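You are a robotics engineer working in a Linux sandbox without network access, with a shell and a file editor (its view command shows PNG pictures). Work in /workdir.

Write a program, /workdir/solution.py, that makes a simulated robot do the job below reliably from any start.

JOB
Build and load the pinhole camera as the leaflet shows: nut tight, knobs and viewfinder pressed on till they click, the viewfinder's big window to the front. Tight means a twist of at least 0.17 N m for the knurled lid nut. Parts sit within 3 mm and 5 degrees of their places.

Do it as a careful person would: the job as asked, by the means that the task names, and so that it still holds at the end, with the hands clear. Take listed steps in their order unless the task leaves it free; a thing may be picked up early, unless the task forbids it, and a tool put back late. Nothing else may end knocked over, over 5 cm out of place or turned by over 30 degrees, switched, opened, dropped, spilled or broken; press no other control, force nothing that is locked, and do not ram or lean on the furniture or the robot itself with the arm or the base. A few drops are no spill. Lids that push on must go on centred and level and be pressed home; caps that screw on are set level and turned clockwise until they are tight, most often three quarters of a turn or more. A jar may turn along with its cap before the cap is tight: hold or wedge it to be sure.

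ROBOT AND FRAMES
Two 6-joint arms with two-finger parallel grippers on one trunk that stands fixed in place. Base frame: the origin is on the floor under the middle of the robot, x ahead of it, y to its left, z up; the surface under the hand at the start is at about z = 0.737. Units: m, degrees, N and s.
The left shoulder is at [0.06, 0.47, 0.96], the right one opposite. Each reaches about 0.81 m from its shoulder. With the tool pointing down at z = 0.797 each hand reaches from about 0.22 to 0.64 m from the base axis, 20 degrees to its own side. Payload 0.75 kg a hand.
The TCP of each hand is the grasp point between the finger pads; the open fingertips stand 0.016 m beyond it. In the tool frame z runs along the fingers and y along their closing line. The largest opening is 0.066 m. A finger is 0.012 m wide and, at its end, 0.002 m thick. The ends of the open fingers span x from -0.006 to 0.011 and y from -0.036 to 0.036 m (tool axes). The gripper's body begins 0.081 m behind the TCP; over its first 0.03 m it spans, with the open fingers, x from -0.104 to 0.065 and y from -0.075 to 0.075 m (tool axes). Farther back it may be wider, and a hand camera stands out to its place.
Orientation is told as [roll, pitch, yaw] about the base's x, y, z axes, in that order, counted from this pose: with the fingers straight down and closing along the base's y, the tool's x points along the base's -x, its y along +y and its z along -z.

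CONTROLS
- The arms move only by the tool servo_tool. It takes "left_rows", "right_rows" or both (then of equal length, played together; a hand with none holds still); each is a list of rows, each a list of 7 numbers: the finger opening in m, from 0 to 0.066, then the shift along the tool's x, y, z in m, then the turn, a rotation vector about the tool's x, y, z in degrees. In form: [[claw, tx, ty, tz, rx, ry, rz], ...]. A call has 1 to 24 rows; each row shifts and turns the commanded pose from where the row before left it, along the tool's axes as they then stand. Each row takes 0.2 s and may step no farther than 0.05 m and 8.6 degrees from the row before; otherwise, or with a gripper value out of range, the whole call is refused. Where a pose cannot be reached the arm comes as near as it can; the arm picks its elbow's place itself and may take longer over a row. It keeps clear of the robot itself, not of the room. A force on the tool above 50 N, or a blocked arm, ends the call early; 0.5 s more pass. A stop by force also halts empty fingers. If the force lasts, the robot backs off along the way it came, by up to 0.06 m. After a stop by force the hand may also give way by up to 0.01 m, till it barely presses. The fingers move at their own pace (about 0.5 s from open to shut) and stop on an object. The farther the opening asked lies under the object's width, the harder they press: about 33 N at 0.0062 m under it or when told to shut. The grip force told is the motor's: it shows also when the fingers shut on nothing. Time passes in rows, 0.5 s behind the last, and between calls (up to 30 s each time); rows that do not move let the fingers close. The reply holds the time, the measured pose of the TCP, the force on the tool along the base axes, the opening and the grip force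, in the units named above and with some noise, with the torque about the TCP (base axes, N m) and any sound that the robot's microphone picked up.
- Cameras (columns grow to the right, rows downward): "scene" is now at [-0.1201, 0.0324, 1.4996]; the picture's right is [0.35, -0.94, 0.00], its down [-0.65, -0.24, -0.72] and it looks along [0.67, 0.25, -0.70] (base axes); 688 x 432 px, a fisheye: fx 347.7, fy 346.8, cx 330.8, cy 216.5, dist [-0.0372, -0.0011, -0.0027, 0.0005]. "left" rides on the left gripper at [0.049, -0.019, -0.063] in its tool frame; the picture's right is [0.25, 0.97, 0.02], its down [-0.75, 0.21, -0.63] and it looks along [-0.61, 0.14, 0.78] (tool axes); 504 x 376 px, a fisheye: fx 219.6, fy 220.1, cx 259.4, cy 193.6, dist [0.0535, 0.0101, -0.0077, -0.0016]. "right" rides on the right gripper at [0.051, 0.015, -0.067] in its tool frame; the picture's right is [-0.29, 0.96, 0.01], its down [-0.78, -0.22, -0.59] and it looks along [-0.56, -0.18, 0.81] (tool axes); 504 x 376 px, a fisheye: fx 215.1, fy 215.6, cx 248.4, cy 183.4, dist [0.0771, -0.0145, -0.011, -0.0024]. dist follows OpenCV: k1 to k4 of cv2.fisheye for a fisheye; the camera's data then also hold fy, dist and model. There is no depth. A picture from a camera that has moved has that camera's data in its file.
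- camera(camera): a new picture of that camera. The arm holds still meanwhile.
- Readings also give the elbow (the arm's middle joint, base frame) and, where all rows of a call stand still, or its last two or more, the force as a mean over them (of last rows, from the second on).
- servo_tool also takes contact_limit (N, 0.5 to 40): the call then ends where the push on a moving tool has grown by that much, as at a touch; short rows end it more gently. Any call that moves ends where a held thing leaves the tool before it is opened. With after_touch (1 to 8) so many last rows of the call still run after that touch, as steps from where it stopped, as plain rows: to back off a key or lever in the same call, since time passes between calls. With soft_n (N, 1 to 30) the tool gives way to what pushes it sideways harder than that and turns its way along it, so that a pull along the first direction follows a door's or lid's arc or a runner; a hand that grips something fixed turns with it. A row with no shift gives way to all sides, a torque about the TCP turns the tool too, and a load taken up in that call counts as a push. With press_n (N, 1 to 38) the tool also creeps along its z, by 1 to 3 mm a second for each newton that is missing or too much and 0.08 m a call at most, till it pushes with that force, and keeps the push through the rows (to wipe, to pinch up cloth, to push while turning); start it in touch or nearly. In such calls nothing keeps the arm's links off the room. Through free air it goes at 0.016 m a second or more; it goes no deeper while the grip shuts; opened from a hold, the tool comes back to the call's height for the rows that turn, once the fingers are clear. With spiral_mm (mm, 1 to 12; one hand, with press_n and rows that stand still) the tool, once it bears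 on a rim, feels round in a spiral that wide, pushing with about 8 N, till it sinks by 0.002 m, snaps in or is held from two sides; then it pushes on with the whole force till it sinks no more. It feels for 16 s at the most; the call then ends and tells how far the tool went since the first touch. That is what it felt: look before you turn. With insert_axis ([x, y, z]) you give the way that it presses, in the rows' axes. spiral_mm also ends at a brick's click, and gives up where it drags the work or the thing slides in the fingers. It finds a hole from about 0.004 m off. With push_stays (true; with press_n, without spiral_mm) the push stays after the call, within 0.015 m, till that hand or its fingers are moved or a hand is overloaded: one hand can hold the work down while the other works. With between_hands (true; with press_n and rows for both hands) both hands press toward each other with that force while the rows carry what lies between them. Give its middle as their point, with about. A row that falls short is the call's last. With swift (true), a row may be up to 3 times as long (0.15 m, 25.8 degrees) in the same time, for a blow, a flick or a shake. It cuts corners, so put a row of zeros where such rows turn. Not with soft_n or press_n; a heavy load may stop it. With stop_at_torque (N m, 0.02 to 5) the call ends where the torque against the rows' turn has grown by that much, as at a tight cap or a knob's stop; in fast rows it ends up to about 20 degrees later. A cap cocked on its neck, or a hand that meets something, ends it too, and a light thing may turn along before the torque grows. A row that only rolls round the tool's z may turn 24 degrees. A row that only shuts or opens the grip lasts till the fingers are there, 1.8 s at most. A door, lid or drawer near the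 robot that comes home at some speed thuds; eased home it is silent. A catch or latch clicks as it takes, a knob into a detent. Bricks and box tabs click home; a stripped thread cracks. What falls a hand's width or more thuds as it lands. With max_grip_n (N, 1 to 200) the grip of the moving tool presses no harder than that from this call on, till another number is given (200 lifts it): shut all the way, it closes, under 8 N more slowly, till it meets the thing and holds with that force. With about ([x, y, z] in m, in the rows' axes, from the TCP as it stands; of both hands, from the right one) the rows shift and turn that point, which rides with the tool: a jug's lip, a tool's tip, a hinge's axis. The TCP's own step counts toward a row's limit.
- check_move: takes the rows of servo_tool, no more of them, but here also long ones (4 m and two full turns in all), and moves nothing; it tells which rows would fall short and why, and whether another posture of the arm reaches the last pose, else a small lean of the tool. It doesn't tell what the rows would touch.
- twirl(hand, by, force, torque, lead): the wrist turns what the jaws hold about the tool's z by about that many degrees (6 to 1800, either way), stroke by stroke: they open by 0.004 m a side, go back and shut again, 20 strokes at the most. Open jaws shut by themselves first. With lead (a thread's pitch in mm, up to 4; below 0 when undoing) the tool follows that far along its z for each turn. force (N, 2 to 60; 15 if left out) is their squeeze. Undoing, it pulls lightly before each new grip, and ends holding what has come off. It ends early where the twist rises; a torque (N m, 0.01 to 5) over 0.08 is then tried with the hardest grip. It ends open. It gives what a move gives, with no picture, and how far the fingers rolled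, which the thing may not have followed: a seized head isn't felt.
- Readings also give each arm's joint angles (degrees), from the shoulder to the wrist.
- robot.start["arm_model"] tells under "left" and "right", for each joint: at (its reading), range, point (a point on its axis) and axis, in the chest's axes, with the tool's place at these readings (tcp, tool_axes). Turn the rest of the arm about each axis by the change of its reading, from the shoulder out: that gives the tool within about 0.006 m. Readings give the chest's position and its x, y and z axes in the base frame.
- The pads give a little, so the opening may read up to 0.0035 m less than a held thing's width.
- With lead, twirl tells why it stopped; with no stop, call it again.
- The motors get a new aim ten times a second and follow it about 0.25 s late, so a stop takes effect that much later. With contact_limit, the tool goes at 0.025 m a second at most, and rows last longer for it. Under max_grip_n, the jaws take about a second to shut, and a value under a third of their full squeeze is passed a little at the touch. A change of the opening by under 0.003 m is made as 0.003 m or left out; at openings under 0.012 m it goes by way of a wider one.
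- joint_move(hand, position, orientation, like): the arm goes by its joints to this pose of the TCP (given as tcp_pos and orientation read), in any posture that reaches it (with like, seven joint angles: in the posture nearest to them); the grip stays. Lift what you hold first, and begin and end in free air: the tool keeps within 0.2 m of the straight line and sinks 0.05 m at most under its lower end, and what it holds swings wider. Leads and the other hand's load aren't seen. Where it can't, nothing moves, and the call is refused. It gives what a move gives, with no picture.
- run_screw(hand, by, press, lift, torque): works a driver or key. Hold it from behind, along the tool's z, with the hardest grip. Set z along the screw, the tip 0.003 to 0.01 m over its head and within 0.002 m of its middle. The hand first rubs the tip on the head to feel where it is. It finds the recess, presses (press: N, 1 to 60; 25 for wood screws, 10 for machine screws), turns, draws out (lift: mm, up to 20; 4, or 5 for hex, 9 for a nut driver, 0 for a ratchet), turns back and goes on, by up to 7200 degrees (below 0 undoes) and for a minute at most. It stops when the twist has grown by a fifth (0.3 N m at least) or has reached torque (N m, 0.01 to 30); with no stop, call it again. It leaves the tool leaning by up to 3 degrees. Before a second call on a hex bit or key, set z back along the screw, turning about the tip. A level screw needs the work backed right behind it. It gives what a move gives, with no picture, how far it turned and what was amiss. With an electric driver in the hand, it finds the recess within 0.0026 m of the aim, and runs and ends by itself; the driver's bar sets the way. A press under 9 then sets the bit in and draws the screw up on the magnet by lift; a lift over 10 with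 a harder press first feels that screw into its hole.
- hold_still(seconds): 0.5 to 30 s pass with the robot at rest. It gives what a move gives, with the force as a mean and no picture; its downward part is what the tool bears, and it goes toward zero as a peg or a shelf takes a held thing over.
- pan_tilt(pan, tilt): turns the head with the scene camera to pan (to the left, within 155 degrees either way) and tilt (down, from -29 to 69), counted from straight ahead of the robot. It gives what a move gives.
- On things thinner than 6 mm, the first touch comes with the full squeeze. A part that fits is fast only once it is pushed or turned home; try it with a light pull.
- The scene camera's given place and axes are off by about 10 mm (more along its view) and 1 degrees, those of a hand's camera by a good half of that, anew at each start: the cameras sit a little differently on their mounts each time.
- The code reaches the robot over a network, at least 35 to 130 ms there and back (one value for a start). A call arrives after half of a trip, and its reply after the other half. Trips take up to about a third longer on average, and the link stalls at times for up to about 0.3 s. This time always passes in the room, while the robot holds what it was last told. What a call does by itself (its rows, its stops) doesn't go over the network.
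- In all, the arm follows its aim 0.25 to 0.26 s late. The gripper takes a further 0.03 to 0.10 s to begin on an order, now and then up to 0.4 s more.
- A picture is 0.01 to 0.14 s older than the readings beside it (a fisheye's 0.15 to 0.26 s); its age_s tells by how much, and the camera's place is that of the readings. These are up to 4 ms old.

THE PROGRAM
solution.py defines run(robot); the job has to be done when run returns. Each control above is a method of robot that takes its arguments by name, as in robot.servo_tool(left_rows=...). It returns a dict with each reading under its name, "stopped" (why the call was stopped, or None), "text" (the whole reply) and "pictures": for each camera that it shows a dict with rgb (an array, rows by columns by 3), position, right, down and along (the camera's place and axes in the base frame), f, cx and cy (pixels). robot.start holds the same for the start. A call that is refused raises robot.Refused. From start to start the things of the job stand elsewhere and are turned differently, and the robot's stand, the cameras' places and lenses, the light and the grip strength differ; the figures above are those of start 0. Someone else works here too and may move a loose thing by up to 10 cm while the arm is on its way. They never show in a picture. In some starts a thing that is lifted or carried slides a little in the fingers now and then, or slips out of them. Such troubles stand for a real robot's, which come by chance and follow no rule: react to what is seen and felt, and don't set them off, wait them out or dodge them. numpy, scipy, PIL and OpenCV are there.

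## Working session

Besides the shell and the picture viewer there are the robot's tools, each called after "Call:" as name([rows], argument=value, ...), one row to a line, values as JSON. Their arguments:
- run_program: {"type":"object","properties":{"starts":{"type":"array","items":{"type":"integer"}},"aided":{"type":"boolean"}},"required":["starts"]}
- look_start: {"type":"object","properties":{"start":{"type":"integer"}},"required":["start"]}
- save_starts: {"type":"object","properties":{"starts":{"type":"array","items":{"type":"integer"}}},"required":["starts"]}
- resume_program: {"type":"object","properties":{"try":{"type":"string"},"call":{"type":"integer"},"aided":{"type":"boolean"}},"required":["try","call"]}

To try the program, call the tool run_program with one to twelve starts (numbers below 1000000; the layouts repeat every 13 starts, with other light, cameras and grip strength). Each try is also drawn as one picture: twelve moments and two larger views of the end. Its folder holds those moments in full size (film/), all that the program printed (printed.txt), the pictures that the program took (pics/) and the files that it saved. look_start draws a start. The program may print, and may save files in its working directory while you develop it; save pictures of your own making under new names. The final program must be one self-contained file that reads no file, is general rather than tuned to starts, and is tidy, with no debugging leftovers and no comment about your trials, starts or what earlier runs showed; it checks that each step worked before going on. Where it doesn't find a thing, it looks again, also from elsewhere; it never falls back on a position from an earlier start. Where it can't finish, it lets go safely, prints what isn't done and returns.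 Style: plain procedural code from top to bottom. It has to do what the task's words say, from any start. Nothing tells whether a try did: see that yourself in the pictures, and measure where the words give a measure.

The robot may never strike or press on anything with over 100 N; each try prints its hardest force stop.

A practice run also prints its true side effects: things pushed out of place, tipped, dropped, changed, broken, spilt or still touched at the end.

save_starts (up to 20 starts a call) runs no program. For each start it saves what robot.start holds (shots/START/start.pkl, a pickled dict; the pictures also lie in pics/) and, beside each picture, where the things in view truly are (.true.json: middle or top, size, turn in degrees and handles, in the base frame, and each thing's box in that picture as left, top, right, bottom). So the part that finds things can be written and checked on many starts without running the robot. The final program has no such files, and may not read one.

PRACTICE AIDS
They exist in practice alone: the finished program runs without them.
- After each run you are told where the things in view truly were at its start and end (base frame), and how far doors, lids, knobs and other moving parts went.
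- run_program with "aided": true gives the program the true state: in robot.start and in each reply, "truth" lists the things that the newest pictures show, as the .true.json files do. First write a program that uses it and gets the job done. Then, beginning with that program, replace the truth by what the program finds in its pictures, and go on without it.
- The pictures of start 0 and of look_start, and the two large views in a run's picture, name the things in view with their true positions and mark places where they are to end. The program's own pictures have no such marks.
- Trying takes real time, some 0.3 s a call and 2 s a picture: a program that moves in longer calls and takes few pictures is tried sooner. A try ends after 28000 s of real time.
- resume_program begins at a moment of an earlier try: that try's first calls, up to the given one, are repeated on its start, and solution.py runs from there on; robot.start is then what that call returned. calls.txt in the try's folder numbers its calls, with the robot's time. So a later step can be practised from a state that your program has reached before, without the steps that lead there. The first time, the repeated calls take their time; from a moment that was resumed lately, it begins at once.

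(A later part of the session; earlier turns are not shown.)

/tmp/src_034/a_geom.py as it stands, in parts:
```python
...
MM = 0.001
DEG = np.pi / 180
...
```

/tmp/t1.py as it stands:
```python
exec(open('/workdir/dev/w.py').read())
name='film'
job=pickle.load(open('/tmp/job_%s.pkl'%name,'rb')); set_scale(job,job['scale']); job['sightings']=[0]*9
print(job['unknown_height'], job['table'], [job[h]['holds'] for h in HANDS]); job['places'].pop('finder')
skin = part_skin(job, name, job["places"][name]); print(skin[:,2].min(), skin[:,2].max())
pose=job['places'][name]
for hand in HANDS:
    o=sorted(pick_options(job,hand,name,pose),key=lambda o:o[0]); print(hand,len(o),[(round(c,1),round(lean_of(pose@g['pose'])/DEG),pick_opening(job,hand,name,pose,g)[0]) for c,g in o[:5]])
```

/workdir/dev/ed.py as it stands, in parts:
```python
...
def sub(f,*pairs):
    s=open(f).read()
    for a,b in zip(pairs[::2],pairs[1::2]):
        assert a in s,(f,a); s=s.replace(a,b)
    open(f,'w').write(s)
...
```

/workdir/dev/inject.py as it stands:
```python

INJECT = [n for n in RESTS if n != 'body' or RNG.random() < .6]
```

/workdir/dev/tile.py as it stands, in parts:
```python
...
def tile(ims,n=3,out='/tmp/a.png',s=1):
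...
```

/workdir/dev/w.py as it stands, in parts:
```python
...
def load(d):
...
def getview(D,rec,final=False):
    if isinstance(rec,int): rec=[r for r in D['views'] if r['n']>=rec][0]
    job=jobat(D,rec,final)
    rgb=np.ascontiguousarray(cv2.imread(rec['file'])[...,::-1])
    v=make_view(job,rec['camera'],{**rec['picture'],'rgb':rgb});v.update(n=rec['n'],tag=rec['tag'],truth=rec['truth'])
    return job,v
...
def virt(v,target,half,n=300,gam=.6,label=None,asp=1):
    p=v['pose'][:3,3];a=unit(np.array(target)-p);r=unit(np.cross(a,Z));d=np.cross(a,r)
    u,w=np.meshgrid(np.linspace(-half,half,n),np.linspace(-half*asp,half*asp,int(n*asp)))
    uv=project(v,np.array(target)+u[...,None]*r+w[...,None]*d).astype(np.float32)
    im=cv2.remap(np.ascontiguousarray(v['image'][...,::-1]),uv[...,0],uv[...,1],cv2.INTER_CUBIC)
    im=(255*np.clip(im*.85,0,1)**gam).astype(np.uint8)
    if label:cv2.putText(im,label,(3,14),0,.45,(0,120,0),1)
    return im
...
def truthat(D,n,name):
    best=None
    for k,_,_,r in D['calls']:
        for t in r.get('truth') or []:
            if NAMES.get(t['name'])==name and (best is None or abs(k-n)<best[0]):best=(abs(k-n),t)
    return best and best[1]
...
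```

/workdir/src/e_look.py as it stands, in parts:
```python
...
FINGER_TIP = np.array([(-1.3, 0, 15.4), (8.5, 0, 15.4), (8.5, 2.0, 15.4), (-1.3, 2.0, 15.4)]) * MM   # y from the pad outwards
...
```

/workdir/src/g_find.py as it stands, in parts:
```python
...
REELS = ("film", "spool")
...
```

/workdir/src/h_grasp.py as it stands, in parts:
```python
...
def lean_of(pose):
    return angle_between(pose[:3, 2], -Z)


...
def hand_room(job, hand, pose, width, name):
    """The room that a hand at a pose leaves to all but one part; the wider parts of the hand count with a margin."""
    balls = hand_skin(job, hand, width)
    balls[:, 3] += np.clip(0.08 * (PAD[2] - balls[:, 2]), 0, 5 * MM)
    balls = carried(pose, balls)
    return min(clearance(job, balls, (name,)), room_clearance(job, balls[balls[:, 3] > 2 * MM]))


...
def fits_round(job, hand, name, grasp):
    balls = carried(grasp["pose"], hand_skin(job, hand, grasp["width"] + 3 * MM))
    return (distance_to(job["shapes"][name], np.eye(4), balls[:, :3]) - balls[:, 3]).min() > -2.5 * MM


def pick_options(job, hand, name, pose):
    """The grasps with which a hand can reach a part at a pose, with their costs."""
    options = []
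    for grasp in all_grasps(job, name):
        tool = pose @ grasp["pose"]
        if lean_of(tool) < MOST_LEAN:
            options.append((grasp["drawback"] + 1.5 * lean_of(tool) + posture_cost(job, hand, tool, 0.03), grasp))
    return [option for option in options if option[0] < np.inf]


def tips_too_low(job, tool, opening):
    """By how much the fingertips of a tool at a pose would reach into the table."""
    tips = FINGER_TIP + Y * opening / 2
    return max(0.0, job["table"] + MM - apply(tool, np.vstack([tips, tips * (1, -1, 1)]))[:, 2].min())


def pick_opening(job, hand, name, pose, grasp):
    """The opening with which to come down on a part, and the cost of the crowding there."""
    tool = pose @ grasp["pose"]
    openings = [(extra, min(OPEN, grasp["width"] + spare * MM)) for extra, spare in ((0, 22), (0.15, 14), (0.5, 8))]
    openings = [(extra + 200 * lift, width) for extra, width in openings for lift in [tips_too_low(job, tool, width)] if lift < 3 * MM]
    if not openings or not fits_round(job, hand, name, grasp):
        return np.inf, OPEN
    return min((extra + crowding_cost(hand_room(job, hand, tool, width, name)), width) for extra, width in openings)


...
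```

```bash
cd /workdir && cat >> /tmp/t1.py <<'EOF'
o=sorted(pick_options(job,'left',name,pose),key=lambda o:tips_too_low(job,pose@o[1]['pose'],o[1]['width']+8*MM))
for c,g in o[:8]: print(round(lean_of(pose@g['pose'])/DEG), round((pose@g['pose'])[2,1],2), g['width'], round(tips_too_low(job,pose@g['pose'],g['width']+8*MM)/MM,1), fits_round(job,'left',name,g), round(hand_room(job,'left',pose@g['pose'],g['width']+8*MM,name)/MM,1))
print(FINGER_TIP/MM, job['scale'])
EOF
python3 /tmp/t1.py | tail -14
```

```text
left 37 [(np.float64(1.4), 31, inf), (np.float64(1.4), 31, inf), (np.float64(1.4), 30, inf), (np.float64(1.4), 30, inf), (np.float64(1.5), 33, inf)]
right 0 []
30 -0.5 0.022621746855723632 3.5 True 3.1
30 0.5 0.022621746855723632 3.5 True 3.1
30 -0.5 0.024065688144386845 3.8 True 2.8
30 0.5 0.024065688144386845 3.8 True 2.8
31 0.5 0.022621746855723632 3.9 True 2.1
31 -0.5 0.022621746855723632 3.9 True 2.1
31 -0.5 0.022621746855723632 4.1 True 2.2
31 0.5 0.022621746855723632 4.1 True 2.2
[[-1.3  0.  15.4]
 [ 8.5  0.  15.4]
 [ 8.5  2.  15.4]
 [-1.3  2.  15.4]] 0.9626275257754737
```

```bash
cd /workdir && python3 - <<'EOF'
exec(open('/workdir/dev/ed.py').read())
sub('src/h_grasp.py','''    tool = pose @ grasp["pose"]
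    openings = [(extra, min''','''    tool, most = pose @ grasp["pose"], (4 if name in REELS else 3) * MM
    openings = [(extra, min''','if lift < 3 * MM]','if lift < most]')
EOF
printf "\nINJECT = [n for n in RESTS if RNG.random() < {'body': .8, 'lid': 1, 'mask': 1, 'shutter': .6, 'nut': .6}.get(n, .3)]\n" > dev/inject.py; python3 build.py dev/inject.py
```

```text
2846 lines
```

Call:
run_program(starts=[23,24,25,26,27,28,29,30], aided=true)

```text
start 23: the program ran to its end; ended at 2112 s after 965 calls; force stops 0; side effects: none; picture: runs/035_start23/film.png
truly, at the start (base frame, m): pinhole camera body middle [0.541, 0.093, 0.796], turned 27.0 degrees; film roll middle [0.434, -0.296, 0.781], turned -48.0 degrees; empty spool middle [0.408, 0.137, 0.781], turned 92.0 degrees; frame mask middle [0.514, 0.291, 0.786], turned 64.0 degrees; pinhole plate middle [0.473, 0.312, 0.786], turned -116.0 degrees; shutter slide middle [0.432, 0.332, 0.788], turned -116.0 degrees; camera lid middle [0.656, -0.265, 0.757], turned 52.0 degrees; knurled lid nut middle [0.461, -0.06, 0.756], turned 67.0 degrees; winding knob middle [0.474, -0.158, 0.768], turned 180.0 degrees; winding knob middle [0.454, -0.198, 0.768], turned -121.0 degrees; slide holder middle [0.474, 0.311, 0.758], turned -116.0 degrees; knob holder middle [0.464, -0.178, 0.759], turned -117.0 degrees
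truly, at the end (base frame, m): pinhole camera body middle [0.318, -0.002, 0.796], turned -75.0 degrees; shutter slide middle [0.289, -0.01, 0.804], turned -75.0 degrees; camera lid middle [0.322, 0.0, 0.83], turned -75.0 degrees; knurled lid nut middle [0.32, -0.002, 0.84], turned 72.0 degrees; winding knob middle [0.343, -0.054, 0.831], turned -148.0 degrees; winding knob middle [0.314, 0.056, 0.831], turned -127.0 degrees; viewfinder middle [0.315, 0.028, 0.841], turned -76.0 degrees; slide holder middle [0.474, 0.311, 0.758], turned -116.0 degrees
The camera is built and loaded.

start 24: the program ran to its end; ended at 2871 s after 1323 calls; force stops 0; side effects: none; picture: runs/035_start24/film.png
truly, at the start (base frame, m): pinhole camera body middle [0.435, -0.299, 0.786], turned 92.0 degrees; film roll middle [0.381, 0.046, 0.771], turned -98.0 degrees; empty spool middle [0.517, -0.105, 0.771], turned -12.0 degrees; frame mask middle [0.559, 0.206, 0.776], turned 90.0 degrees; pinhole plate middle [0.513, 0.207, 0.776], turned -90.0 degrees; shutter slide middle [0.468, 0.207, 0.778], turned -92.0 degrees; camera lid middle [0.755, -0.321, 0.747], turned 21.0 degrees; knurled lid nut middle [0.664, -0.168, 0.746], turned -51.0 degrees; winding knob middle [0.531, -0.289, 0.754], turned -49.0 degrees; winding knob middle [0.509, -0.385, 0.758], turned 170.0 degrees; viewfinder middle [0.614, 0.104, 0.751], turned -10.0 degrees; slide holder middle [0.515, 0.207, 0.748], turned -90.0 degrees; knob holder middle [0.514, -0.364, 0.749], turned -102.0 degrees
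truly, at the end (base frame, m): pinhole camera body middle [0.326, -0.003, 0.786], turned -74.0 degrees; shutter slide middle [0.298, -0.011, 0.795], turned -74.0 degrees; camera lid middle [0.33, -0.002, 0.82], turned -74.0 degrees; knurled lid nut middle [0.328, -0.002, 0.829], turned 19.0 degrees; winding knob middle [0.321, 0.054, 0.821], turned 119.0 degrees; winding knob middle [0.351, -0.055, 0.821], turned -146.0 degrees; viewfinder middle [0.322, 0.026, 0.831], turned -73.0 degrees
The camera is built and loaded.

start 25: the program ran to its end; ended at 903 s after 411 calls; force stops 0; side effects: none; picture: runs/035_start25/film.png
truly, at the start (base frame, m): pinhole camera body middle [0.452, -0.083, 0.791], turned -7.0 degrees; film roll middle [0.625, -0.181, 0.776], turned 51.0 degrees; empty spool middle [0.557, 0.209, 0.776], turned 126.0 degrees; frame mask middle [0.454, 0.227, 0.781], turned 149.0 degrees; pinhole plate middle [0.431, 0.189, 0.781], turned -31.0 degrees; shutter slide middle [0.408, 0.151, 0.783], turned 149.0 degrees; camera lid middle [0.702, -0.287, 0.751], turned -67.0 degrees; knurled lid nut middle [0.636, -0.096, 0.75], turned -52.0 degrees; winding knob middle [0.568, -0.293, 0.763], turned 69.0 degrees; winding knob middle [0.602, -0.323, 0.763], turned -93.0 degrees; viewfinder middle [0.532, 0.096, 0.755], turned -166.0 degrees; slide holder middle [0.431, 0.188, 0.752], turned -31.0 degrees; knob holder middle [0.585, -0.308, 0.753], turned -42.0 degrees
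truly, at the end (base frame, m): pinhole camera body middle [0.33, -0.001, 0.791], turned -76.0 degrees; film roll middle [0.625, -0.181, 0.776], turned 51.0 degrees; empty spool middle [0.557, 0.209, 0.776], turned 126.0 degrees; frame mask middle [0.344, 0.003, 0.783], turned -76.0 degrees; pinhole plate middle [0.313, -0.005, 0.783], turned -76.0 degrees; shutter slide middle [0.434, 0.098, 0.757], turned 120.0 degrees; camera lid middle [0.702, -0.287, 0.751], turned -67.0 degrees; knurled lid nut middle [0.636, -0.096, 0.75], turned -52.0 degrees; winding knob middle [0.602, -0.323, 0.763], turned -93.0 degrees; viewfinder middle [0.532, 0.096, 0.755], turned -166.0 degrees
The robot refused a move: row 9 steps farther than a row can; nothing moved
Not done: fit the shutter, fit the film, fit the spool, fit the lid, fit the nut, tighten the nut, fit the knob, fit the second knob, fit the finder.

start 26: the program ran to its end; ended at 2287 s after 1046 calls; force stops 0; side effects: none; picture: runs/035_start26/film.png
truly, at the start (base frame, m): pinhole camera body middle [0.385, 0.053, 0.786], turned 62.0 degrees; film roll middle [0.633, 0.232, 0.77], turned 52.0 degrees; empty spool middle [0.454, 0.02, 0.77], turned 8.0 degrees; frame mask middle [0.57, 0.325, 0.775], turned 119.0 degrees; pinhole plate middle [0.53, 0.303, 0.775], turned -61.0 degrees; shutter slide middle [0.485, 0.278, 0.778], turned -63.0 degrees; camera lid middle [0.697, -0.274, 0.745], turned -51.0 degrees; knurled lid nut middle [0.667, -0.104, 0.743], turned 87.0 degrees; winding knob middle [0.639, -0.123, 0.752], turned -46.0 degrees; winding knob middle [0.52, -0.338, 0.752], turned -71.0 degrees; viewfinder middle [0.562, 0.194, 0.748], turned -72.0 degrees
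truly, at the end (base frame, m): pinhole camera body middle [0.327, 0.001, 0.786], turned -74.0 degrees; shutter slide middle [0.513, 0.173, 0.742], turned -149.0 degrees; camera lid middle [0.331, 0.002, 0.821], turned -74.0 degrees; knurled lid nut middle [0.328, 0.002, 0.832], turned -158.0 degrees; winding knob middle [0.321, 0.061, 0.822], turned 104.0 degrees; winding knob middle [0.354, -0.053, 0.822], turned 9.0 degrees; viewfinder middle [0.323, 0.032, 0.834], turned -74.0 degrees
The camera is built and loaded.

start 27: the program ran to its end; ended at 3367 s after 1494 calls; force stops 0; side effects: none; picture: runs/035_start27/film.png
truly, at the start (base frame, m): pinhole camera body middle [0.374, 0.069, 0.785], turned -111.0 degrees; film roll middle [0.61, 0.034, 0.771], turned -104.0 degrees; empty spool middle [0.424, -0.004, 0.771], turned 93.0 degrees; frame mask middle [0.631, 0.28, 0.776], turned 83.0 degrees; pinhole plate middle [0.586, 0.286, 0.776], turned -97.0 degrees; shutter slide middle [0.541, 0.292, 0.778], turned -96.0 degrees; camera lid middle [0.652, -0.403, 0.747], turned -11.0 degrees; knurled lid nut middle [0.498, -0.026, 0.746], turned 40.0 degrees; winding knob middle [0.577, -0.236, 0.758], turned 46.0 degrees; winding knob middle [0.569, -0.279, 0.758], turned 76.0 degrees; viewfinder middle [0.578, 0.204, 0.75], turned -105.0 degrees; slide holder middle [0.588, 0.286, 0.748], turned -97.0 degrees; knob holder middle [0.573, -0.258, 0.749], turned -100.0 degrees
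truly, at the end (base frame, m): pinhole camera body middle [0.33, -0.006, 0.785], turned -74.0 degrees; frame mask middle [0.611, 0.276, 0.757], turned -168.0 degrees; shutter slide middle [0.301, -0.013, 0.794], turned -74.0 degrees; camera lid middle [0.333, -0.004, 0.819], turned -74.0 degrees; knurled lid nut middle [0.331, -0.005, 0.829], turned 53.0 degrees; winding knob middle [0.354, -0.057, 0.82], turned -111.0 degrees; winding knob middle [0.323, 0.051, 0.82], turned 55.0 degrees; viewfinder middle [0.325, 0.024, 0.83], turned -76.0 degrees
The camera is built and loaded.

start 28: the program ran to its end; ended at 2460 s after 1171 calls; force stops 0; side effects: none; picture: runs/035_start28/film.png
truly, at the start (base frame, m): pinhole camera body middle [0.434, -0.195, 0.797], turned -56.0 degrees; film roll middle [0.557, 0.422, 0.782], turned -116.0 degrees; empty spool middle [0.488, 0.138, 0.782], turned 10.0 degrees; frame mask middle [0.472, 0.257, 0.787], turned 89.0 degrees; pinhole plate middle [0.424, 0.257, 0.787], turned -91.0 degrees; shutter slide middle [0.376, 0.258, 0.789], turned -91.0 degrees; camera lid middle [0.661, -0.184, 0.756], turned -74.0 degrees; knurled lid nut middle [0.581, -0.075, 0.755], turned -113.0 degrees; winding knob middle [0.4, -0.042, 0.764], turned 164.0 degrees; winding knob middle [0.563, -0.215, 0.768], turned -94.0 degrees; viewfinder middle [0.554, 0.18, 0.76], turned 40.0 degrees; slide holder middle [0.426, 0.257, 0.757], turned -91.0 degrees; knob holder middle [0.557, -0.192, 0.758], turned -75.0 degrees
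truly, at the end (base frame, m): pinhole camera body middle [0.328, 0.014, 0.797], turned -74.0 degrees; shutter slide middle [0.298, 0.005, 0.806], turned -74.0 degrees; camera lid middle [0.332, 0.016, 0.833], turned -74.0 degrees; knurled lid nut middle [0.33, 0.015, 0.843], turned -89.0 degrees; winding knob middle [0.322, 0.074, 0.834], turned -85.0 degrees; winding knob middle [0.355, -0.04, 0.834], turned -60.0 degrees; viewfinder middle [0.324, 0.045, 0.845], turned -74.0 degrees
The camera is built and loaded.

start 29: the program ran to its end; ended at 2288 s after 1074 calls; force stops 0; side effects: none; picture: runs/035_start29/film.png
truly, at the start (base frame, m): pinhole camera body middle [0.583, 0.104, 0.795], turned 177.0 degrees; film roll middle [0.395, -0.006, 0.78], turned 176.0 degrees; empty spool middle [0.568, -0.056, 0.78], turned 156.0 degrees; frame mask middle [0.445, 0.289, 0.785], turned 93.0 degrees; pinhole plate middle [0.4, 0.286, 0.785], turned -87.0 degrees; shutter slide middle [0.354, 0.283, 0.787], turned -87.0 degrees; camera lid middle [0.381, -0.195, 0.756], turned -69.0 degrees; knurled lid nut middle [0.544, -0.017, 0.755], turned 89.0 degrees; winding knob middle [0.544, -0.224, 0.763], turned -134.0 degrees; winding knob middle [0.642, -0.202, 0.767], turned 179.0 degrees; viewfinder middle [0.523, 0.192, 0.76], turned -165.0 degrees; slide holder middle [0.401, 0.286, 0.757], turned -87.0 degrees; knob holder middle [0.627, -0.185, 0.758], turned -48.0 degrees
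truly, at the end (base frame, m): pinhole camera body middle [0.333, 0.004, 0.795], turned -71.0 degrees; shutter slide middle [0.306, -0.005, 0.804], turned -71.0 degrees; camera lid middle [0.337, 0.006, 0.829], turned -71.0 degrees; knurled lid nut middle [0.335, 0.004, 0.839], turned -136.0 degrees; winding knob middle [0.324, 0.061, 0.83], turned 108.0 degrees; winding knob middle [0.361, -0.046, 0.83], turned -143.0 degrees; viewfinder middle [0.328, 0.033, 0.841], turned -71.0 degrees; slide holder middle [0.4, 0.287, 0.757], turned -87.0 degrees
The camera is built and loaded.

start 30: the program ran to its end; ended at 2668 s after 1216 calls; force stops 0; side effects: none; picture: runs/035_start30/film.png
truly, at the start (base frame, m): pinhole camera body middle [0.552, 0.106, 0.792], turned -47.0 degrees; film roll middle [0.471, -0.213, 0.776], turned -53.0 degrees; empty spool middle [0.405, -0.029, 0.776], turned -118.0 degrees; frame mask middle [0.605, 0.432, 0.782], turned 113.0 degrees; pinhole plate middle [0.563, 0.414, 0.782], turned -67.0 degrees; shutter slide middle [0.521, 0.397, 0.784], turned 113.0 degrees; camera lid middle [0.329, 0.08, 0.751], turned -117.0 degrees; knurled lid nut middle [0.579, -0.029, 0.75], turned -20.0 degrees; winding knob middle [0.492, -0.152, 0.758], turned -140.0 degrees; winding knob middle [0.444, -0.16, 0.763], turned -132.0 degrees; viewfinder middle [0.459, 0.237, 0.755], turned 22.0 degrees; knob holder middle [0.442, -0.137, 0.753], turned -85.0 degrees; slide holder middle [0.562, 0.414, 0.752], turned -67.0 degrees
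truly, at the end (base frame, m): pinhole camera body middle [0.322, 0.001, 0.792], turned -73.0 degrees; shutter slide middle [0.293, -0.008, 0.801], turned -73.0 degrees; camera lid middle [0.326, 0.002, 0.828], turned -73.0 degrees; knurled lid nut middle [0.324, 0.002, 0.839], turned 11.0 degrees; winding knob middle [0.314, 0.061, 0.829], turned 120.0 degrees; winding knob middle [0.349, -0.053, 0.829], turned -104.0 degrees; viewfinder middle [0.317, 0.032, 0.84], turned -72.0 degrees
The camera is built and loaded.
```

```bash
cd /workdir && ./s 035 2>&1 | cut -c1-1100
```

```text
23: survey@79[WRONG shutter 10 mm 179 deg WRONG finder 6 mm 178 deg] move:to@79 fs drop@148 survey@175[WRONG shutter 10 mm 179 deg WRONG finder 6 mm 178 deg] fs meeting:0.712@195 se MASK@242 fse PLATE@298 fs drop@317 survey@344[WRONG finder 6 mm 178 deg WRONG shutter 7 mm 179 deg] fs meeting:0.828@372 se SHUTTER@418 fs drop@432 survey@455[WRONG finder 6 mm 178 deg] fs meeting:0.872@474 se FILM@539!![1, 0, 0] y171 t180 fse SPOOL@606 fs drop@625 survey@648[WRONG finder 6 mm 178 deg] fse LID@701 fs drop@715 survey@736[WRONG finder 6 mm 178 deg] fse NUT@779 fse KNOB@827 fse KNOB@895 f move:finder@900 fse FINDER@964 END@965 | The camera is built and loaded
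24: survey@80[WRONG shutter 5 mm -177 deg] move:film@80 move:to@98 drop@120 120{'heard': 'thud'} STRAINED:right@121 LOST:body@121 survey@143[WRONG shutter 5 mm -177 deg] move:to@143 move:to@196 fs drop@262 survey@285[WRONG shutter 4 mm -177 deg ] f forget:mask@289 survey@313[ WRONG shutter 5 mm -179 deg] f LOST:mask@329 survey@358[WRONG shutter 4 mm -178 deg] fs meeting:0.932@378 se MASK@429!![0, 0, 0] y0 t180 fse PLATE@477 fs drop@495 survey@522 fs meeting:0.885@552 s STRAINED:right@588 STRAINED:right@602 STRAINED:right@613 e SHUTTER@695 fs drop@710 survey@737 fse FILM@795 fse SPOOL@848 f move:lid@848 drop@860 survey@885 f move:lid@885 fse LID@964 f move:nut@964 drop@977 survey@1001[WRONG nut 88 mm 0 deg] fsesfse NUT@1097!![0, -1, 3] y93 t180 f STRAINED:right@1109 s meeting:0.548@1119 se KNOB@1171 fse KNOB@1221 f move:finder@1226 fse FINDER@1320 END@1323 | The camera is built and loaded
25: survey@76[WRONG finder 9 mm 179 deg] move:to@76 drop@101 101{'heard': 'thud'} STRAINED:right@102 LOST:body@102 survey@124[WRONG finder 9 mm 179 deg] move:to@124 fs drop@192 192{'heard': 'thud'} STRAINED:left@193 LOST:mask@193 survey@221[WRONG finder 9 mm 179 deg] fs meeting:0.926@239 se MASK@303 fse PLATE@355 fs drop@375 375{'heard': 'thud'} STRAINED:left@376 LOST:shutter@376 survey@404[WRONG finder 9 mm 179 deg WRONG shutter 5 mm 121 deg] END@410 | The robot refused a move: row 
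26: survey@80[WRONG shutter 6 mm -177 deg WRONG finder 1 mm 179 deg] move:to@80 fs drop@148 148{'heard': 'thud'} STRAINED:left@149 LOST:mask@149 survey@177[WRONG shutter 4 mm -178 deg WRONG finder 1 mm 179 deg WRONG mask 1 mm -41 deg] fse MASK@235!![1, 0, 0] y-180 t180 fse PLATE@306 fs drop@323 323{'heard': 'thud'} STRAINED:left@324 LOST:shutter@324 survey@347[WRONG finder 1 mm 179 deg WRONG shutter 117 mm -79 deg] forget:shutter@349 survey@379[WRONG finder 1 mm 179 deg ] forget:shutter@381 survey@407[WRONG finder 1 mm 179 deg ] forget:shutter@411 survey@439[WRONG finder 1 mm 179 deg WRONG shutter 10 mm 179 deg] ff rake:shutter@465 forget:shutter@475 survey@501[WRONG finder 1 mm 179 deg] SKIPPED:shutter@501 fse FILM@564 fse SPOOL@616 f move:lid@616 drop@630 survey@653[WRONG finder 1 mm 179 deg] f move:lid@653 fse LID@720 f move:nut@720 drop@734 survey@757[WRONG finder 1 mm 179 deg WRONG nut 103 mm 0 deg] f move:nut@757 fse NUT@819 fs meeting:0.76@840 se KNOB@895 fs drop@912 survey@939[WRONG finder 1 mm 179 deg] fse KNOB@990 fse FINDER@1045 END@1046 | The camera is built and loaded
27: survey@78[WRONG body 61 mm -1 deg WRONG shutter 10 mm 179 deg] move:to@78 forget:body@82 survey@105[WRONG shutter 10 mm 179 deg] move:to@105 drop@126 survey@150[WRONG shutter 10 mm 179 deg] f 190{'left hand out of reach, approached as far as the arm can': 'row 1 (row 1: join STRAINED:left@191 fs drop@214 214{'heard': 'thud'} STRAINED:left@215 LOST:mask@215 survey@291[mask] [WRONG shutter 11 mm 178 deg] survey@360[mask] [WRONG shutter 7 mm 178 deg] survey@428[mask] [WRONG shutter 11 mm 177 deg] survey@496[mask] [WRONG shutter 11 mm 178 deg] survey@568[mask] [WRONG shutter 12 mm 179 deg] SKIPPED:mask@568 fse 604{'right hand out of reach, approached as far as the arm can': "row 6 (row 6: the STRAINED:right@605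 PLATE@622 fse SHUTTER@700 fse FILM@759 fse SPOOL@869 fs drop@882 survey@967[mask] fse LID@1015 fse NUT@1064 fsee KNOB@1127 fs drop@1145 1145{'heard': 'thud'} STRAINED:right@1146 LOST:second@1146 survey@1234[mask] [WRONG second knob 125 mm 0 deg] fs meeting:0.583@1254 se KNOB@1305 fs drop@1327 survey@1418[mask] [WRONG finder 4 mm 178 deg] fse FINDER@1492 END@1494 | The camera i
28: survey@77 move:second@77 move:to@99 drop@116 survey@139[WRONG body 90 mm -1 deg] move:to@139 STRAINED:right@151 fs drop@213 213{'heard': 'thud'} STRAINED:left@214 LOST:mask@214 survey@264[WRONG body 222 mm -18 deg WRONG mask 321 mm 3 deg] fs meeting:0.908@292 se MASK@338 fse PLATE@400 fs drop@418 survey@446[WRONG body 230 mm -19 deg WRONG shutter 104 mm 97 deg] f rake:shutter@455 STRAINED:left@462 forget:shutter@467 survey@492[WRONG body 230 mm -19 deg WRONG shutter 104 mm 53 deg] fs meeting:0.862@528 se SHUTTER@619 fse FILM@710 fse SPOOL@768 f move:lid@768 drop@782 782{'heard': 'thud'} STRAINED:right@783 LOST:lid@783 survey@805[WRONG body 232 mm -19 deg ] f move:lid@805 fse LID@877 f move:nut@877 drop@892 survey@918[WRONG body 231 mm -19 deg ] fse NUT@966 fs meeting:0.754@985 se KNOB@1064 fse KNOB@1115 fse FINDER@1170 END@1171 | The camera is built and loaded
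29: survey@77[WRONG shutter 8 mm 179 deg WRONG finder 4 mm -178 deg] move:film@77 move:to@95 drop@107 fs drop@165 survey@192[WRONG shutter 6 mm 179 deg WRONG finder 4 mm -178 deg] fs meeting:0.861@210 se MASK@260 fs drop@279 survey@306[WRONG shutter 7 mm -179 deg WRONG finder 4 mm -178 deg] fs meeting:0.9@324 se PLATE@395!![0, 0, 0] y0 t180 fse SHUTTER@469 fse FILM@524 fs drop@535 535{'heard': 'thud'} STRAINED:right@536 LOST:spool@536 survey@558[WRONG finder 4 mm -178 deg] fse SPOOL@616!![-2, 2, 0] y-109 t0 fs drop@629 629{'heard': 'thud'} STRAINED:right@630 LOST:lid@630 survey@652[WRONG finder 4 mm -178 deg] fse LID@706 f move:nut@706 drop@722 survey@746[WRONG finder 4 mm -178 deg] f move:nut@746 fse NUT@806 fs meeting:0.534@826 se KNOB@874 fse KNOB@971 fs drop@988 survey@1012[WRONG finder 3 mm -179 deg] fse FINDER@1073 END@1074 | The camera is built and loaded
30: survey@82[WRONG finder 7 mm 177 deg ] move:lid@82 move:spool@101 move:to@128 drop@156 survey@178[WRONG finder 7 mm 177 deg  WRONG lid 30 mm -2 deg] move:to@178 fs drop@248 survey@284[WRONG finder 7 mm 177 deg  WRONG lid 30 mm -2 deg] fs meeting:0.797@306 se MASK@357!![0, 0, 0] y0 t180 fse PLATE@410 fs drop@429 survey@456[WRONG finder 7 mm 177 deg  WRONG lid 30 mm -2 deg WRONG shutter 8 mm 179 deg] fs meeting:0.763@490 se SHUTTER@558 fse FILM@628 fs drop@643 643{'heard': 'thud'} STRAINED:right@644 LOST:spool@644 survey@681[WRONG finder 7 mm 177 deg  WRONG lid 30 mm -2 deg ] f forget:spool@686 survey@720[WRONG finder 7 mm 177 deg  WRONG lid 30 mm -2 deg] fse SPOOL@778 f forget:lid@783 survey@806[WRONG finder 7 mm 177 deg ] fs drop@822 survey@845[WRONG finder 7 mm 177 deg ] fse LID@886 f rake:nut@886 forget:nut@897 survey@918[WRONG finder 7 mm 177 deg] fs drop@934 survey@957[WRONG finder 7 mm 177 deg] fse NUT@999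 fs meeting:0.647@1022 se KNOB@1067 fse KNOB@1113 fs drop@1133 survey@1160 fse FINDER@1215 END@1216 | The camera is built and loaded
```

```bash
cd /workdir && sed -n '/^def take_reading/,$p' src/d_arm.py
```

```text
def take_reading(job, reading):
    """Keep a reply's joint angles (refined by the finer TCP reading), openings, motor torques and sounds."""
    job["reading"] = reading
    for hand in HANDS:
        arm = job[hand]
        q = np.delete(reading[hand + "_joint angles"], 2) * DEG
        weights = 1 / np.repeat([0.05 * MM, 0.03 * DEG], 3)
        slopes = arm_jacobian(hand, q) * weights[:, None]
        miss = gap(arm_pose(hand, q), read_pose(reading, hand)) * weights
        arm["q"] = q + np.linalg.solve(slopes.T @ slopes + np.eye(6) / (0.05 * DEG) ** 2, slopes.T @ miss)
        arm["width"] = reading[hand + "_grip_width"]
        arm["torques"] = arm_jacobian(hand, arm["q"], -WRIST * Z)[:3].T @ reading.get(hand + "_mean force", reading[hand + "_force"])
    job["sounds"] += reading.get("heard", "")
    return reading


def load_share(hand, q):
    """Sag and friction of the shoulder grow with the arm's reach."""
    share = np.ones(6)
    share[1] = length(apply(arm_pose(hand, q), -0.13 * Z)[:2] - SHOULDER[hand][:2]) / 0.5
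    return share


def find_aim(job, hand):
    """After the robot has set its own aim, work out from the motor torques where that lies."""
    arm = job[hand]
    take_reading(job, job["robot"].servo_tool(**{hand + "_rows": [[arm["claw"], 0, 0, 0, 0, 0, 0]] * 5}))
    lead = -SAG * load_share(hand, arm["q"])
    lead[1:3] -= (arm["torques"][1:3] - IDLE_TORQUES[1:]) / STIFFNESS[1:3]
    arm.update(lead=-SAG, aim_q=arm["q"] + lead, aim=arm_pose(hand, arm["q"] + lead))


def strained(job, hand):
    """Whether an arm's motors work against more than their friction and their load."""
    arm = job[hand]
    most = np.array([2.5, 5.8, 4.3]) * np.maximum(load_share(hand, arm["q"])[:3], 1) + np.array([0, 2.5, 1.5]) * (arm["holds"] == "body")
    return bool(np.any(np.abs(arm["torques"][:3] - IDLE_TORQUES) > most))


def send(job, hand, aims, pace=0.04, **options):
    """Lead the arm's aim through joint angles. Gives False if the call was cut short."""
    arm = job[hand]
    steps = []
    aim, last = arm["aim"], arm["aim_q"]
    for goal in aims:
        pieces = [arm_pose(hand, q) for q in np.linspace(last, goal, 7)]
        speed = 6 * np.abs([gap(a, b) for a, b in zip(pieces, pieces[1:])])
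        count = max(np.linalg.norm(speed[:, :3], axis=1).max() / pace, np.linalg.norm(speed[:, 3:], axis=1).max() / min(8 * DEG, 8 * pace))
        for q in np.linspace(last, goal, int(count) + 2)[1:]:
            row = gap(np.eye(4), inv(aim) @ arm_pose(hand, q)) * (count > 0)
            row = np.concatenate([row[:3].round(4), (row[3:] / DEG).round(2)])
            aim = aim @ shift(row[:3]) @ turn(row[3:] * DEG)
            steps.append(([float(arm["claw"]), *row.tolist()], aim, q))
        last = goal
    for first in range(0, len(steps), 24):
        chunk = steps[first:first + 24]
        reply = take_reading(job, job["robot"].servo_tool(**{hand + "_rows": [s[0] for s in chunk]}, **options))
        _, arm["aim"], arm["aim_q"] = chunk[-1]
        if reply["stopped"] or "out of reach" in reply["text"]:
            find_aim(job, hand)
            return False
    return True


def learn_leads(job, hand, before, goal, way):
    """Learn the joints' sag and friction and where their aims lie: by their misses if driven freely one way, else by their torques."""
    arm, share = job[hand], load_share(hand, goal)
    most = 0.8 * DEG + 0.15 * np.abs(goal - before)[:3].max()
    stuck = way * (arm["q"] - before) < 0.02 * DEG
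    miss = (np.clip((goal - arm["q"]) / share, -most, most) + stuck * way * 0.02 * DEG) * (way != 0)
    turned_round = (way != arm["way"]) & (np.abs(goal - before) > 0.6 * DEG)
    widening = np.clip(arm["play"] + 0.15 * miss * way * turned_round, 0.6 * PLAY, 1.5 * PLAY) - arm["play"]
    felt = (arm["aim_q"] - arm["q"] + np.append(arm["torques"][:3] - IDLE_TORQUES, 0 * X) / STIFFNESS) / share
    by_torque = (way == 0) & (SAG > 0) & (arm["holds"] != "body")
    lead = arm["lead"] + np.where(SAG > 0, 0.6, 0.8) * miss - widening * way + 0.3 * by_torque * (felt - arm["lead"])
    arm.update(play=arm["play"] + widening, lead=np.clip(lead, -1.3 * SAG - 0.3 * DEG, -0.7 * SAG + 0.3 * DEG))
    if np.any(lead != arm["lead"]):
        arm["aim_q"] = arm["aim_q"] - (lead - arm["lead"]) * share
        arm["aim"] = arm_pose(hand, arm["aim_q"])


def drive(job, hand, path, pace=0.04, joints=np.ones(6, bool), free=True):
    """Take some joints through a path, leading their aims by sag and friction; the others keep their aims.

    Gives False if the move was cut short or, where it was to end in free air, ends against something."""
    arm = job[hand]
    before = last = arm["q"]
    aims, way = [], arm["way"] * ~joints
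    for q in path:
        moving = joints & (np.abs(q - last) > 0.03 * DEG)
        way, last = np.where(moving, np.sign(q - last), way), np.where(moving, q, last)
        lead = (arm["lead"] + way * arm["play"]) * load_share(hand, q)
        if len(path) > 1 and not aims:
            aims.append(np.where(joints, before + lead, arm["aim_q"]))
        aims.append(np.where(joints, q + lead, arm["aim_q"]))
    went = send(job, hand, aims + [aims[-1]] * 3, pace) and not (free and strained(job, hand))
    if went:
        learn_leads(job, hand, before, last, way * joints * free)
    note("  STRAINED", hand, arm["torques"][:3]) if not went else None
    arm["way"] = way
    return went


def pause(job, hand, rows=1):
    return send(job, hand, [job[hand]["aim_q"]] * rows)


def relax(job, hand):
    """Let an arm rest where it is, pushing no way."""
    return drive(job, hand, [job[hand]["q"]], 0.01, free=False)


def set_claw(job, hand, opening, **options):
    job[hand]["claw"] = float(np.clip(opening, 0, OPEN))
    return send(job, hand, [job[hand]["aim_q"]] * 2, **options)


def glide(job, hand, goal, pace=0.02, free=True, start=None):
    """Move the tool along a straight line, from where it is unless another start is given."""
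    start = tool_pose(job, hand) if start is None else start
    step = gap(start, goal)
    count = int(max(length(step[:3]) / 0.02, length(step[3:]) / (7 * DEG))) + 2
    path = [angles_for(job, hand, moved(start, step * k / count), 5 * DEG) for k in range(1, count + 1)]
    path = [q for q in path if q is not None]
    return bool(path) and drive(job, hand, path, pace, free=free)


def landing(job, hand, goal, point):
    """For a point of the tool: its height over its goal, its miss if the shoulder alone lowered it, and its motion per joint."""
    miss = gap(tool_pose(job, hand) @ shift(point), goal @ shift(point))
    slopes = arm_jacobian(hand, job[hand]["q"] + job[hand]["offsets"], point)
    return -miss[2], miss - slopes[:, 1] * miss[2] / slopes[2, 1], slopes


def wrist_step(slopes, miss):
    """The step of the wrist's joints and the shoulder that makes up a miss in place and heading."""
    step = np.zeros(6)
    step[[1, 3, 4, 5]] = np.linalg.lstsq(slopes[np.ix_([0, 1, 2, 5], [1, 3, 4, 5])], miss[[0, 1, 2, 5]], rcond=0.01)[0]
    return step


def settle(job, hand, goal, point, within, over=0.0, leeway=1.5 * MM, tries=10):
    """Nudge the joints, last those of the wrist alone, till a point of the tool hangs at a height over where goal has it.

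    The joints move in jerks, so the later tries make do with less."""
    for attempt, ease in enumerate(np.maximum(np.linspace(0.5, 2, tries + 1), 1)):
        height, miss, slopes = landing(job, hand, goal, point)
        step = wrist_step(slopes, miss)
        askew = length((miss - slopes @ step)[3:]) > 0.7 * DEG + 8 * within
        level = abs(height - over) < min(ease * leeway, leeway + MM) and (over == 0 or job[hand]["way"][1] > 0)
        lift = over - height if over == 0 else over + 1.5 * leeway - height if height < over - 0.5 * leeway else min(over - height, -MM)
        if length(miss[:2]) < ease * within and abs(miss[5]) < 0.1 * DEG + 10 * ease * within and level and not askew:
            return True
        if askew:
            step = np.linalg.solve(slopes.T @ slopes + 1e-6 * np.eye(6), slopes.T @ miss)
        step[1] = (step[1] + lift / slopes[2, 1]) * (askew or not level)
        least = np.append(np.array([0.6 * MM] * 3 + [0.5 * within] * 2) / np.linalg.norm(slopes[:3, :5], axis=0), 0.2 * DEG)
        step = step * min(0.85, 4 * DEG / (np.abs(step).max() + 1e-9)) * (np.abs(step) > least)
        if attempt == tries or not drive(job, hand, [job[hand]["q"] + step], joints=step != 0):
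            break
    return False


def sink(job, hand, depth):
    """Lower the tool with the shoulder alone. Where something stops it, it bears on that with half a newton per mm left."""
    arm = job[hand]
    step = np.eye(6)[1] * -depth / arm_jacobian(hand, arm["q"] + arm["offsets"])[2, 1]
    return drive(job, hand, [arm["q"] + step], 0.004, step != 0, False)
```

```bash
cd /workdir && ./n 035_27 185 365 "nests|place |holder moved" | cut -c1-170 | head -50; echo; ./n 035_26 320 502 "nests|place |holder moved" | cut -c1-150
```

```text
190 REPLY servo_tool {'left hand out of reach, approached as far as the arm can': 'row 1 (row 1: joint 2 at its end (1 is at the shoulder); short by 0.038 m and 3.0 degre
191 STRAINED left [-0.4 -0.5 -0.2]
191 down 40.5 [3.2 -0.5]
193 fetch mask ('left', 2.01, 4)
209 down -1.27 [-0.8 -0.6]
211 closed mask 2 3 [-0.7 -0.3 -1.3]
213 came along 0.903 140 0.907 21
213 seat mask left True 0.027
214 INJECTED mask 7
214 REPLY servo_tool {'heard': 'thud'}
215 STRAINED left [-0.4 4.4 0.5]
215 LOST mask
246 spot [675 278 746.9] 28.1 2 None
251 spot [596.3 284.7 758.7] 124 2 None
257 spot [669 254 746.9] 12.7 2 None
263 spot [597 20 746.9] 11.2 2 None
270 spot [486 -37 746.9] 11.2 2 None
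276 spot [596.3 284.7 758.7] 124 2 None
281 spot [669 254 746.9] 11.2 2 None
285 spot [337.2 2.3 826.9] 150 2 None
291 spot [612 -262 746.9] 33.9 2 None
291 survey ['mask'] ['WRONG shutter 11 mm 178 deg']
291 lies [('mask', [0.6 0.3 0.8], 90)]
319 spot [672 248 746.9] 28 2 None
325 spot [672 293 746.9] 14.1 2 None
329 spot [593.4 286.5 761] 124 2 None
334 spot [405 8 746.9] 11.2 2 None
340 spot [390 -19 746.9] 11.6 2 None
347 spot [669 257 746.9] 18.5 2 None
352 spot [669 269 746.9] 24.9 2 None
356 spot [593.4 286.5 761] 124 2 None
360 spot [337.2 2.3 826.9] 150 2 None
360 survey ['mask'] ['WRONG shutter 7 mm 178 deg']
360 lies [('mask', [0.6 0.3 0.8], 90)]

320 closed shutter 3.2 4.23 [-0.8 0.2 -0.2]
322 came along 0.972 163 0.704 19.7
322 seat shutter left True 0
323 INJECTED shutter 6
323 REPLY servo_tool {'heard': 'thud'}
324 STRAINED left [-0.4 -1.7 1.5]
324 LOST shutter
347 survey [] ['WRONG finder 1 mm 179 deg' 'WRONG shutter 117 mm -79 deg']
347 lies [('shutter', [0.5 0.2 0.8], 90)]
349 forget shutter slide holder
372 spot [528 299 746] 148 1 ('slide holder', 0.94, 9852, 1.0)
379 spot [507 164 746] 66 2 ('shutter', 0.63, 420, -0.0)
379 survey [] ['WRONG finder 1 mm 179 deg' 'WRONG shutter 17 mm -3 deg']
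379 lies [('shutter', [0.5 0.2 0.8], 90)]
381 forget shutter None
407 spot [507 164 746] 68.5 2 ('shutter', 0.63, 415, -0.1)
407 survey [] ['WRONG finder 1 mm 179 deg' 'WRONG shutter 18 mm -4 deg']
407 lies [('shutter', [0.5 0.2 0.8], 90)]
409 way round shutter [0 0 0 0]
411 forget shutter None
439 spot [504 167 746] 70 2 ('shutter', 0.69, 566, -0.0)
439 survey [] ['WRONG finder 1 mm 179 deg' 'WRONG shutter 10 mm 179 deg']
439 lies [('shutter', [0.5 0.2 0.8], 90)]
442 way round shutter [0.4 0 0.1 0.4]
444 way round shutter [0.9 0 0.1 0.9]
446 way round shutter [0.9 0 0.1 0.9]
448 way round shutter [0.9 0 0.1 0.9]
448 fetch shutter ('left', 3.09, 11)
460 down -0.637 [-0.4 0.3]
462 closed shutter 3.2 27.5 [-1.1 0.9 6.4]
465 fetch shutter None
465 rake shutter left 0 [-74.6 50.3 -14]
470 down -0.587 [0.8 -0.4]
475 forget shutter None
501 spot [513 170 746] 69.1 2 ('shutter', 0.93, 482, -0.0)
501 survey [] ['WRONG finder 1 mm 179 deg']
501 lies [('shutter', [0.5 0.2 0.7], 90)]
501 SKIPPED shutter
501 fetch film ('left', 1.21, 15)
```

```bash
cd /workdir && cat > /tmp/v1.py <<'EOF'
exec(open('/workdir/dev/w.py').read())
ims=[]
D=load('035_27'); print(truthat(D,251,'mask'))
for r in [r for r in D['views'] if 243<=r['n']<=251 or 272<=r['n']<=276][:6][-4:]:
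    job,v=getview(D,r); ims.append(virt(v,[.61,.278,.757],.085,300,label=str(r['n'])))
D=load('035_26'); print(truthat(D,379,'shutter'))
for r in [r for r in D['views'] if 374<=r['n']<=381 or r['n']==501][:4]:
    job,v=getview(D,r); ims.append(virt(v,[.512,.172,.75],.07,300,label=str(r['n'])))
tile(ims,4)
EOF
python3 /tmp/v1.py; cat dev/tile.py | head -12
```

```text
{'name': 'frame mask', 'centre': [0.612, 0.276, 0.757], 'size': [0.07, 0.003, 0.064], 'yaw': -168.0, 'tilt': 90, 'foot_top_z': [0.756, 0.759]}
{'name': 'shutter slide', 'centre': [0.5, 0.163, 0.751], 'size': [0.028, 0.01, 0.072], 'yaw': -161.0, 'tilt': 90, 'foot_top_z': [0.737, 0.765]}
import cv2,sys,numpy as np
def tile(ims,n=3,out='/tmp/a.png',s=1):
    ims=[cv2.resize(i,None,fx=s,fy=s,interpolation=cv2.INTER_CUBIC if s>1 else cv2.INTER_AREA) if s!=1 else i for i in ims]
    H=max(i.shape[0] for i in ims);W=max(i.shape[1] for i in ims)
    n=min(n,len(ims))
    o=np.zeros((H*((len(ims)+n-1)//n),W*n,3),np.uint8)
    for k,i in enumerate(ims):
        if i.ndim==2:i=cv2.cvtColor(i,cv2.COLOR_GRAY2BGR)
        o[k//n*H:k//n*H+i.shape[0],k%n*W:k%n*W+i.shape[1]]=i
    cv2.imwrite(out,o)
if __name__=='__main__':
    n=int(sys.argv[1]);s=float(sys.argv[2])
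```

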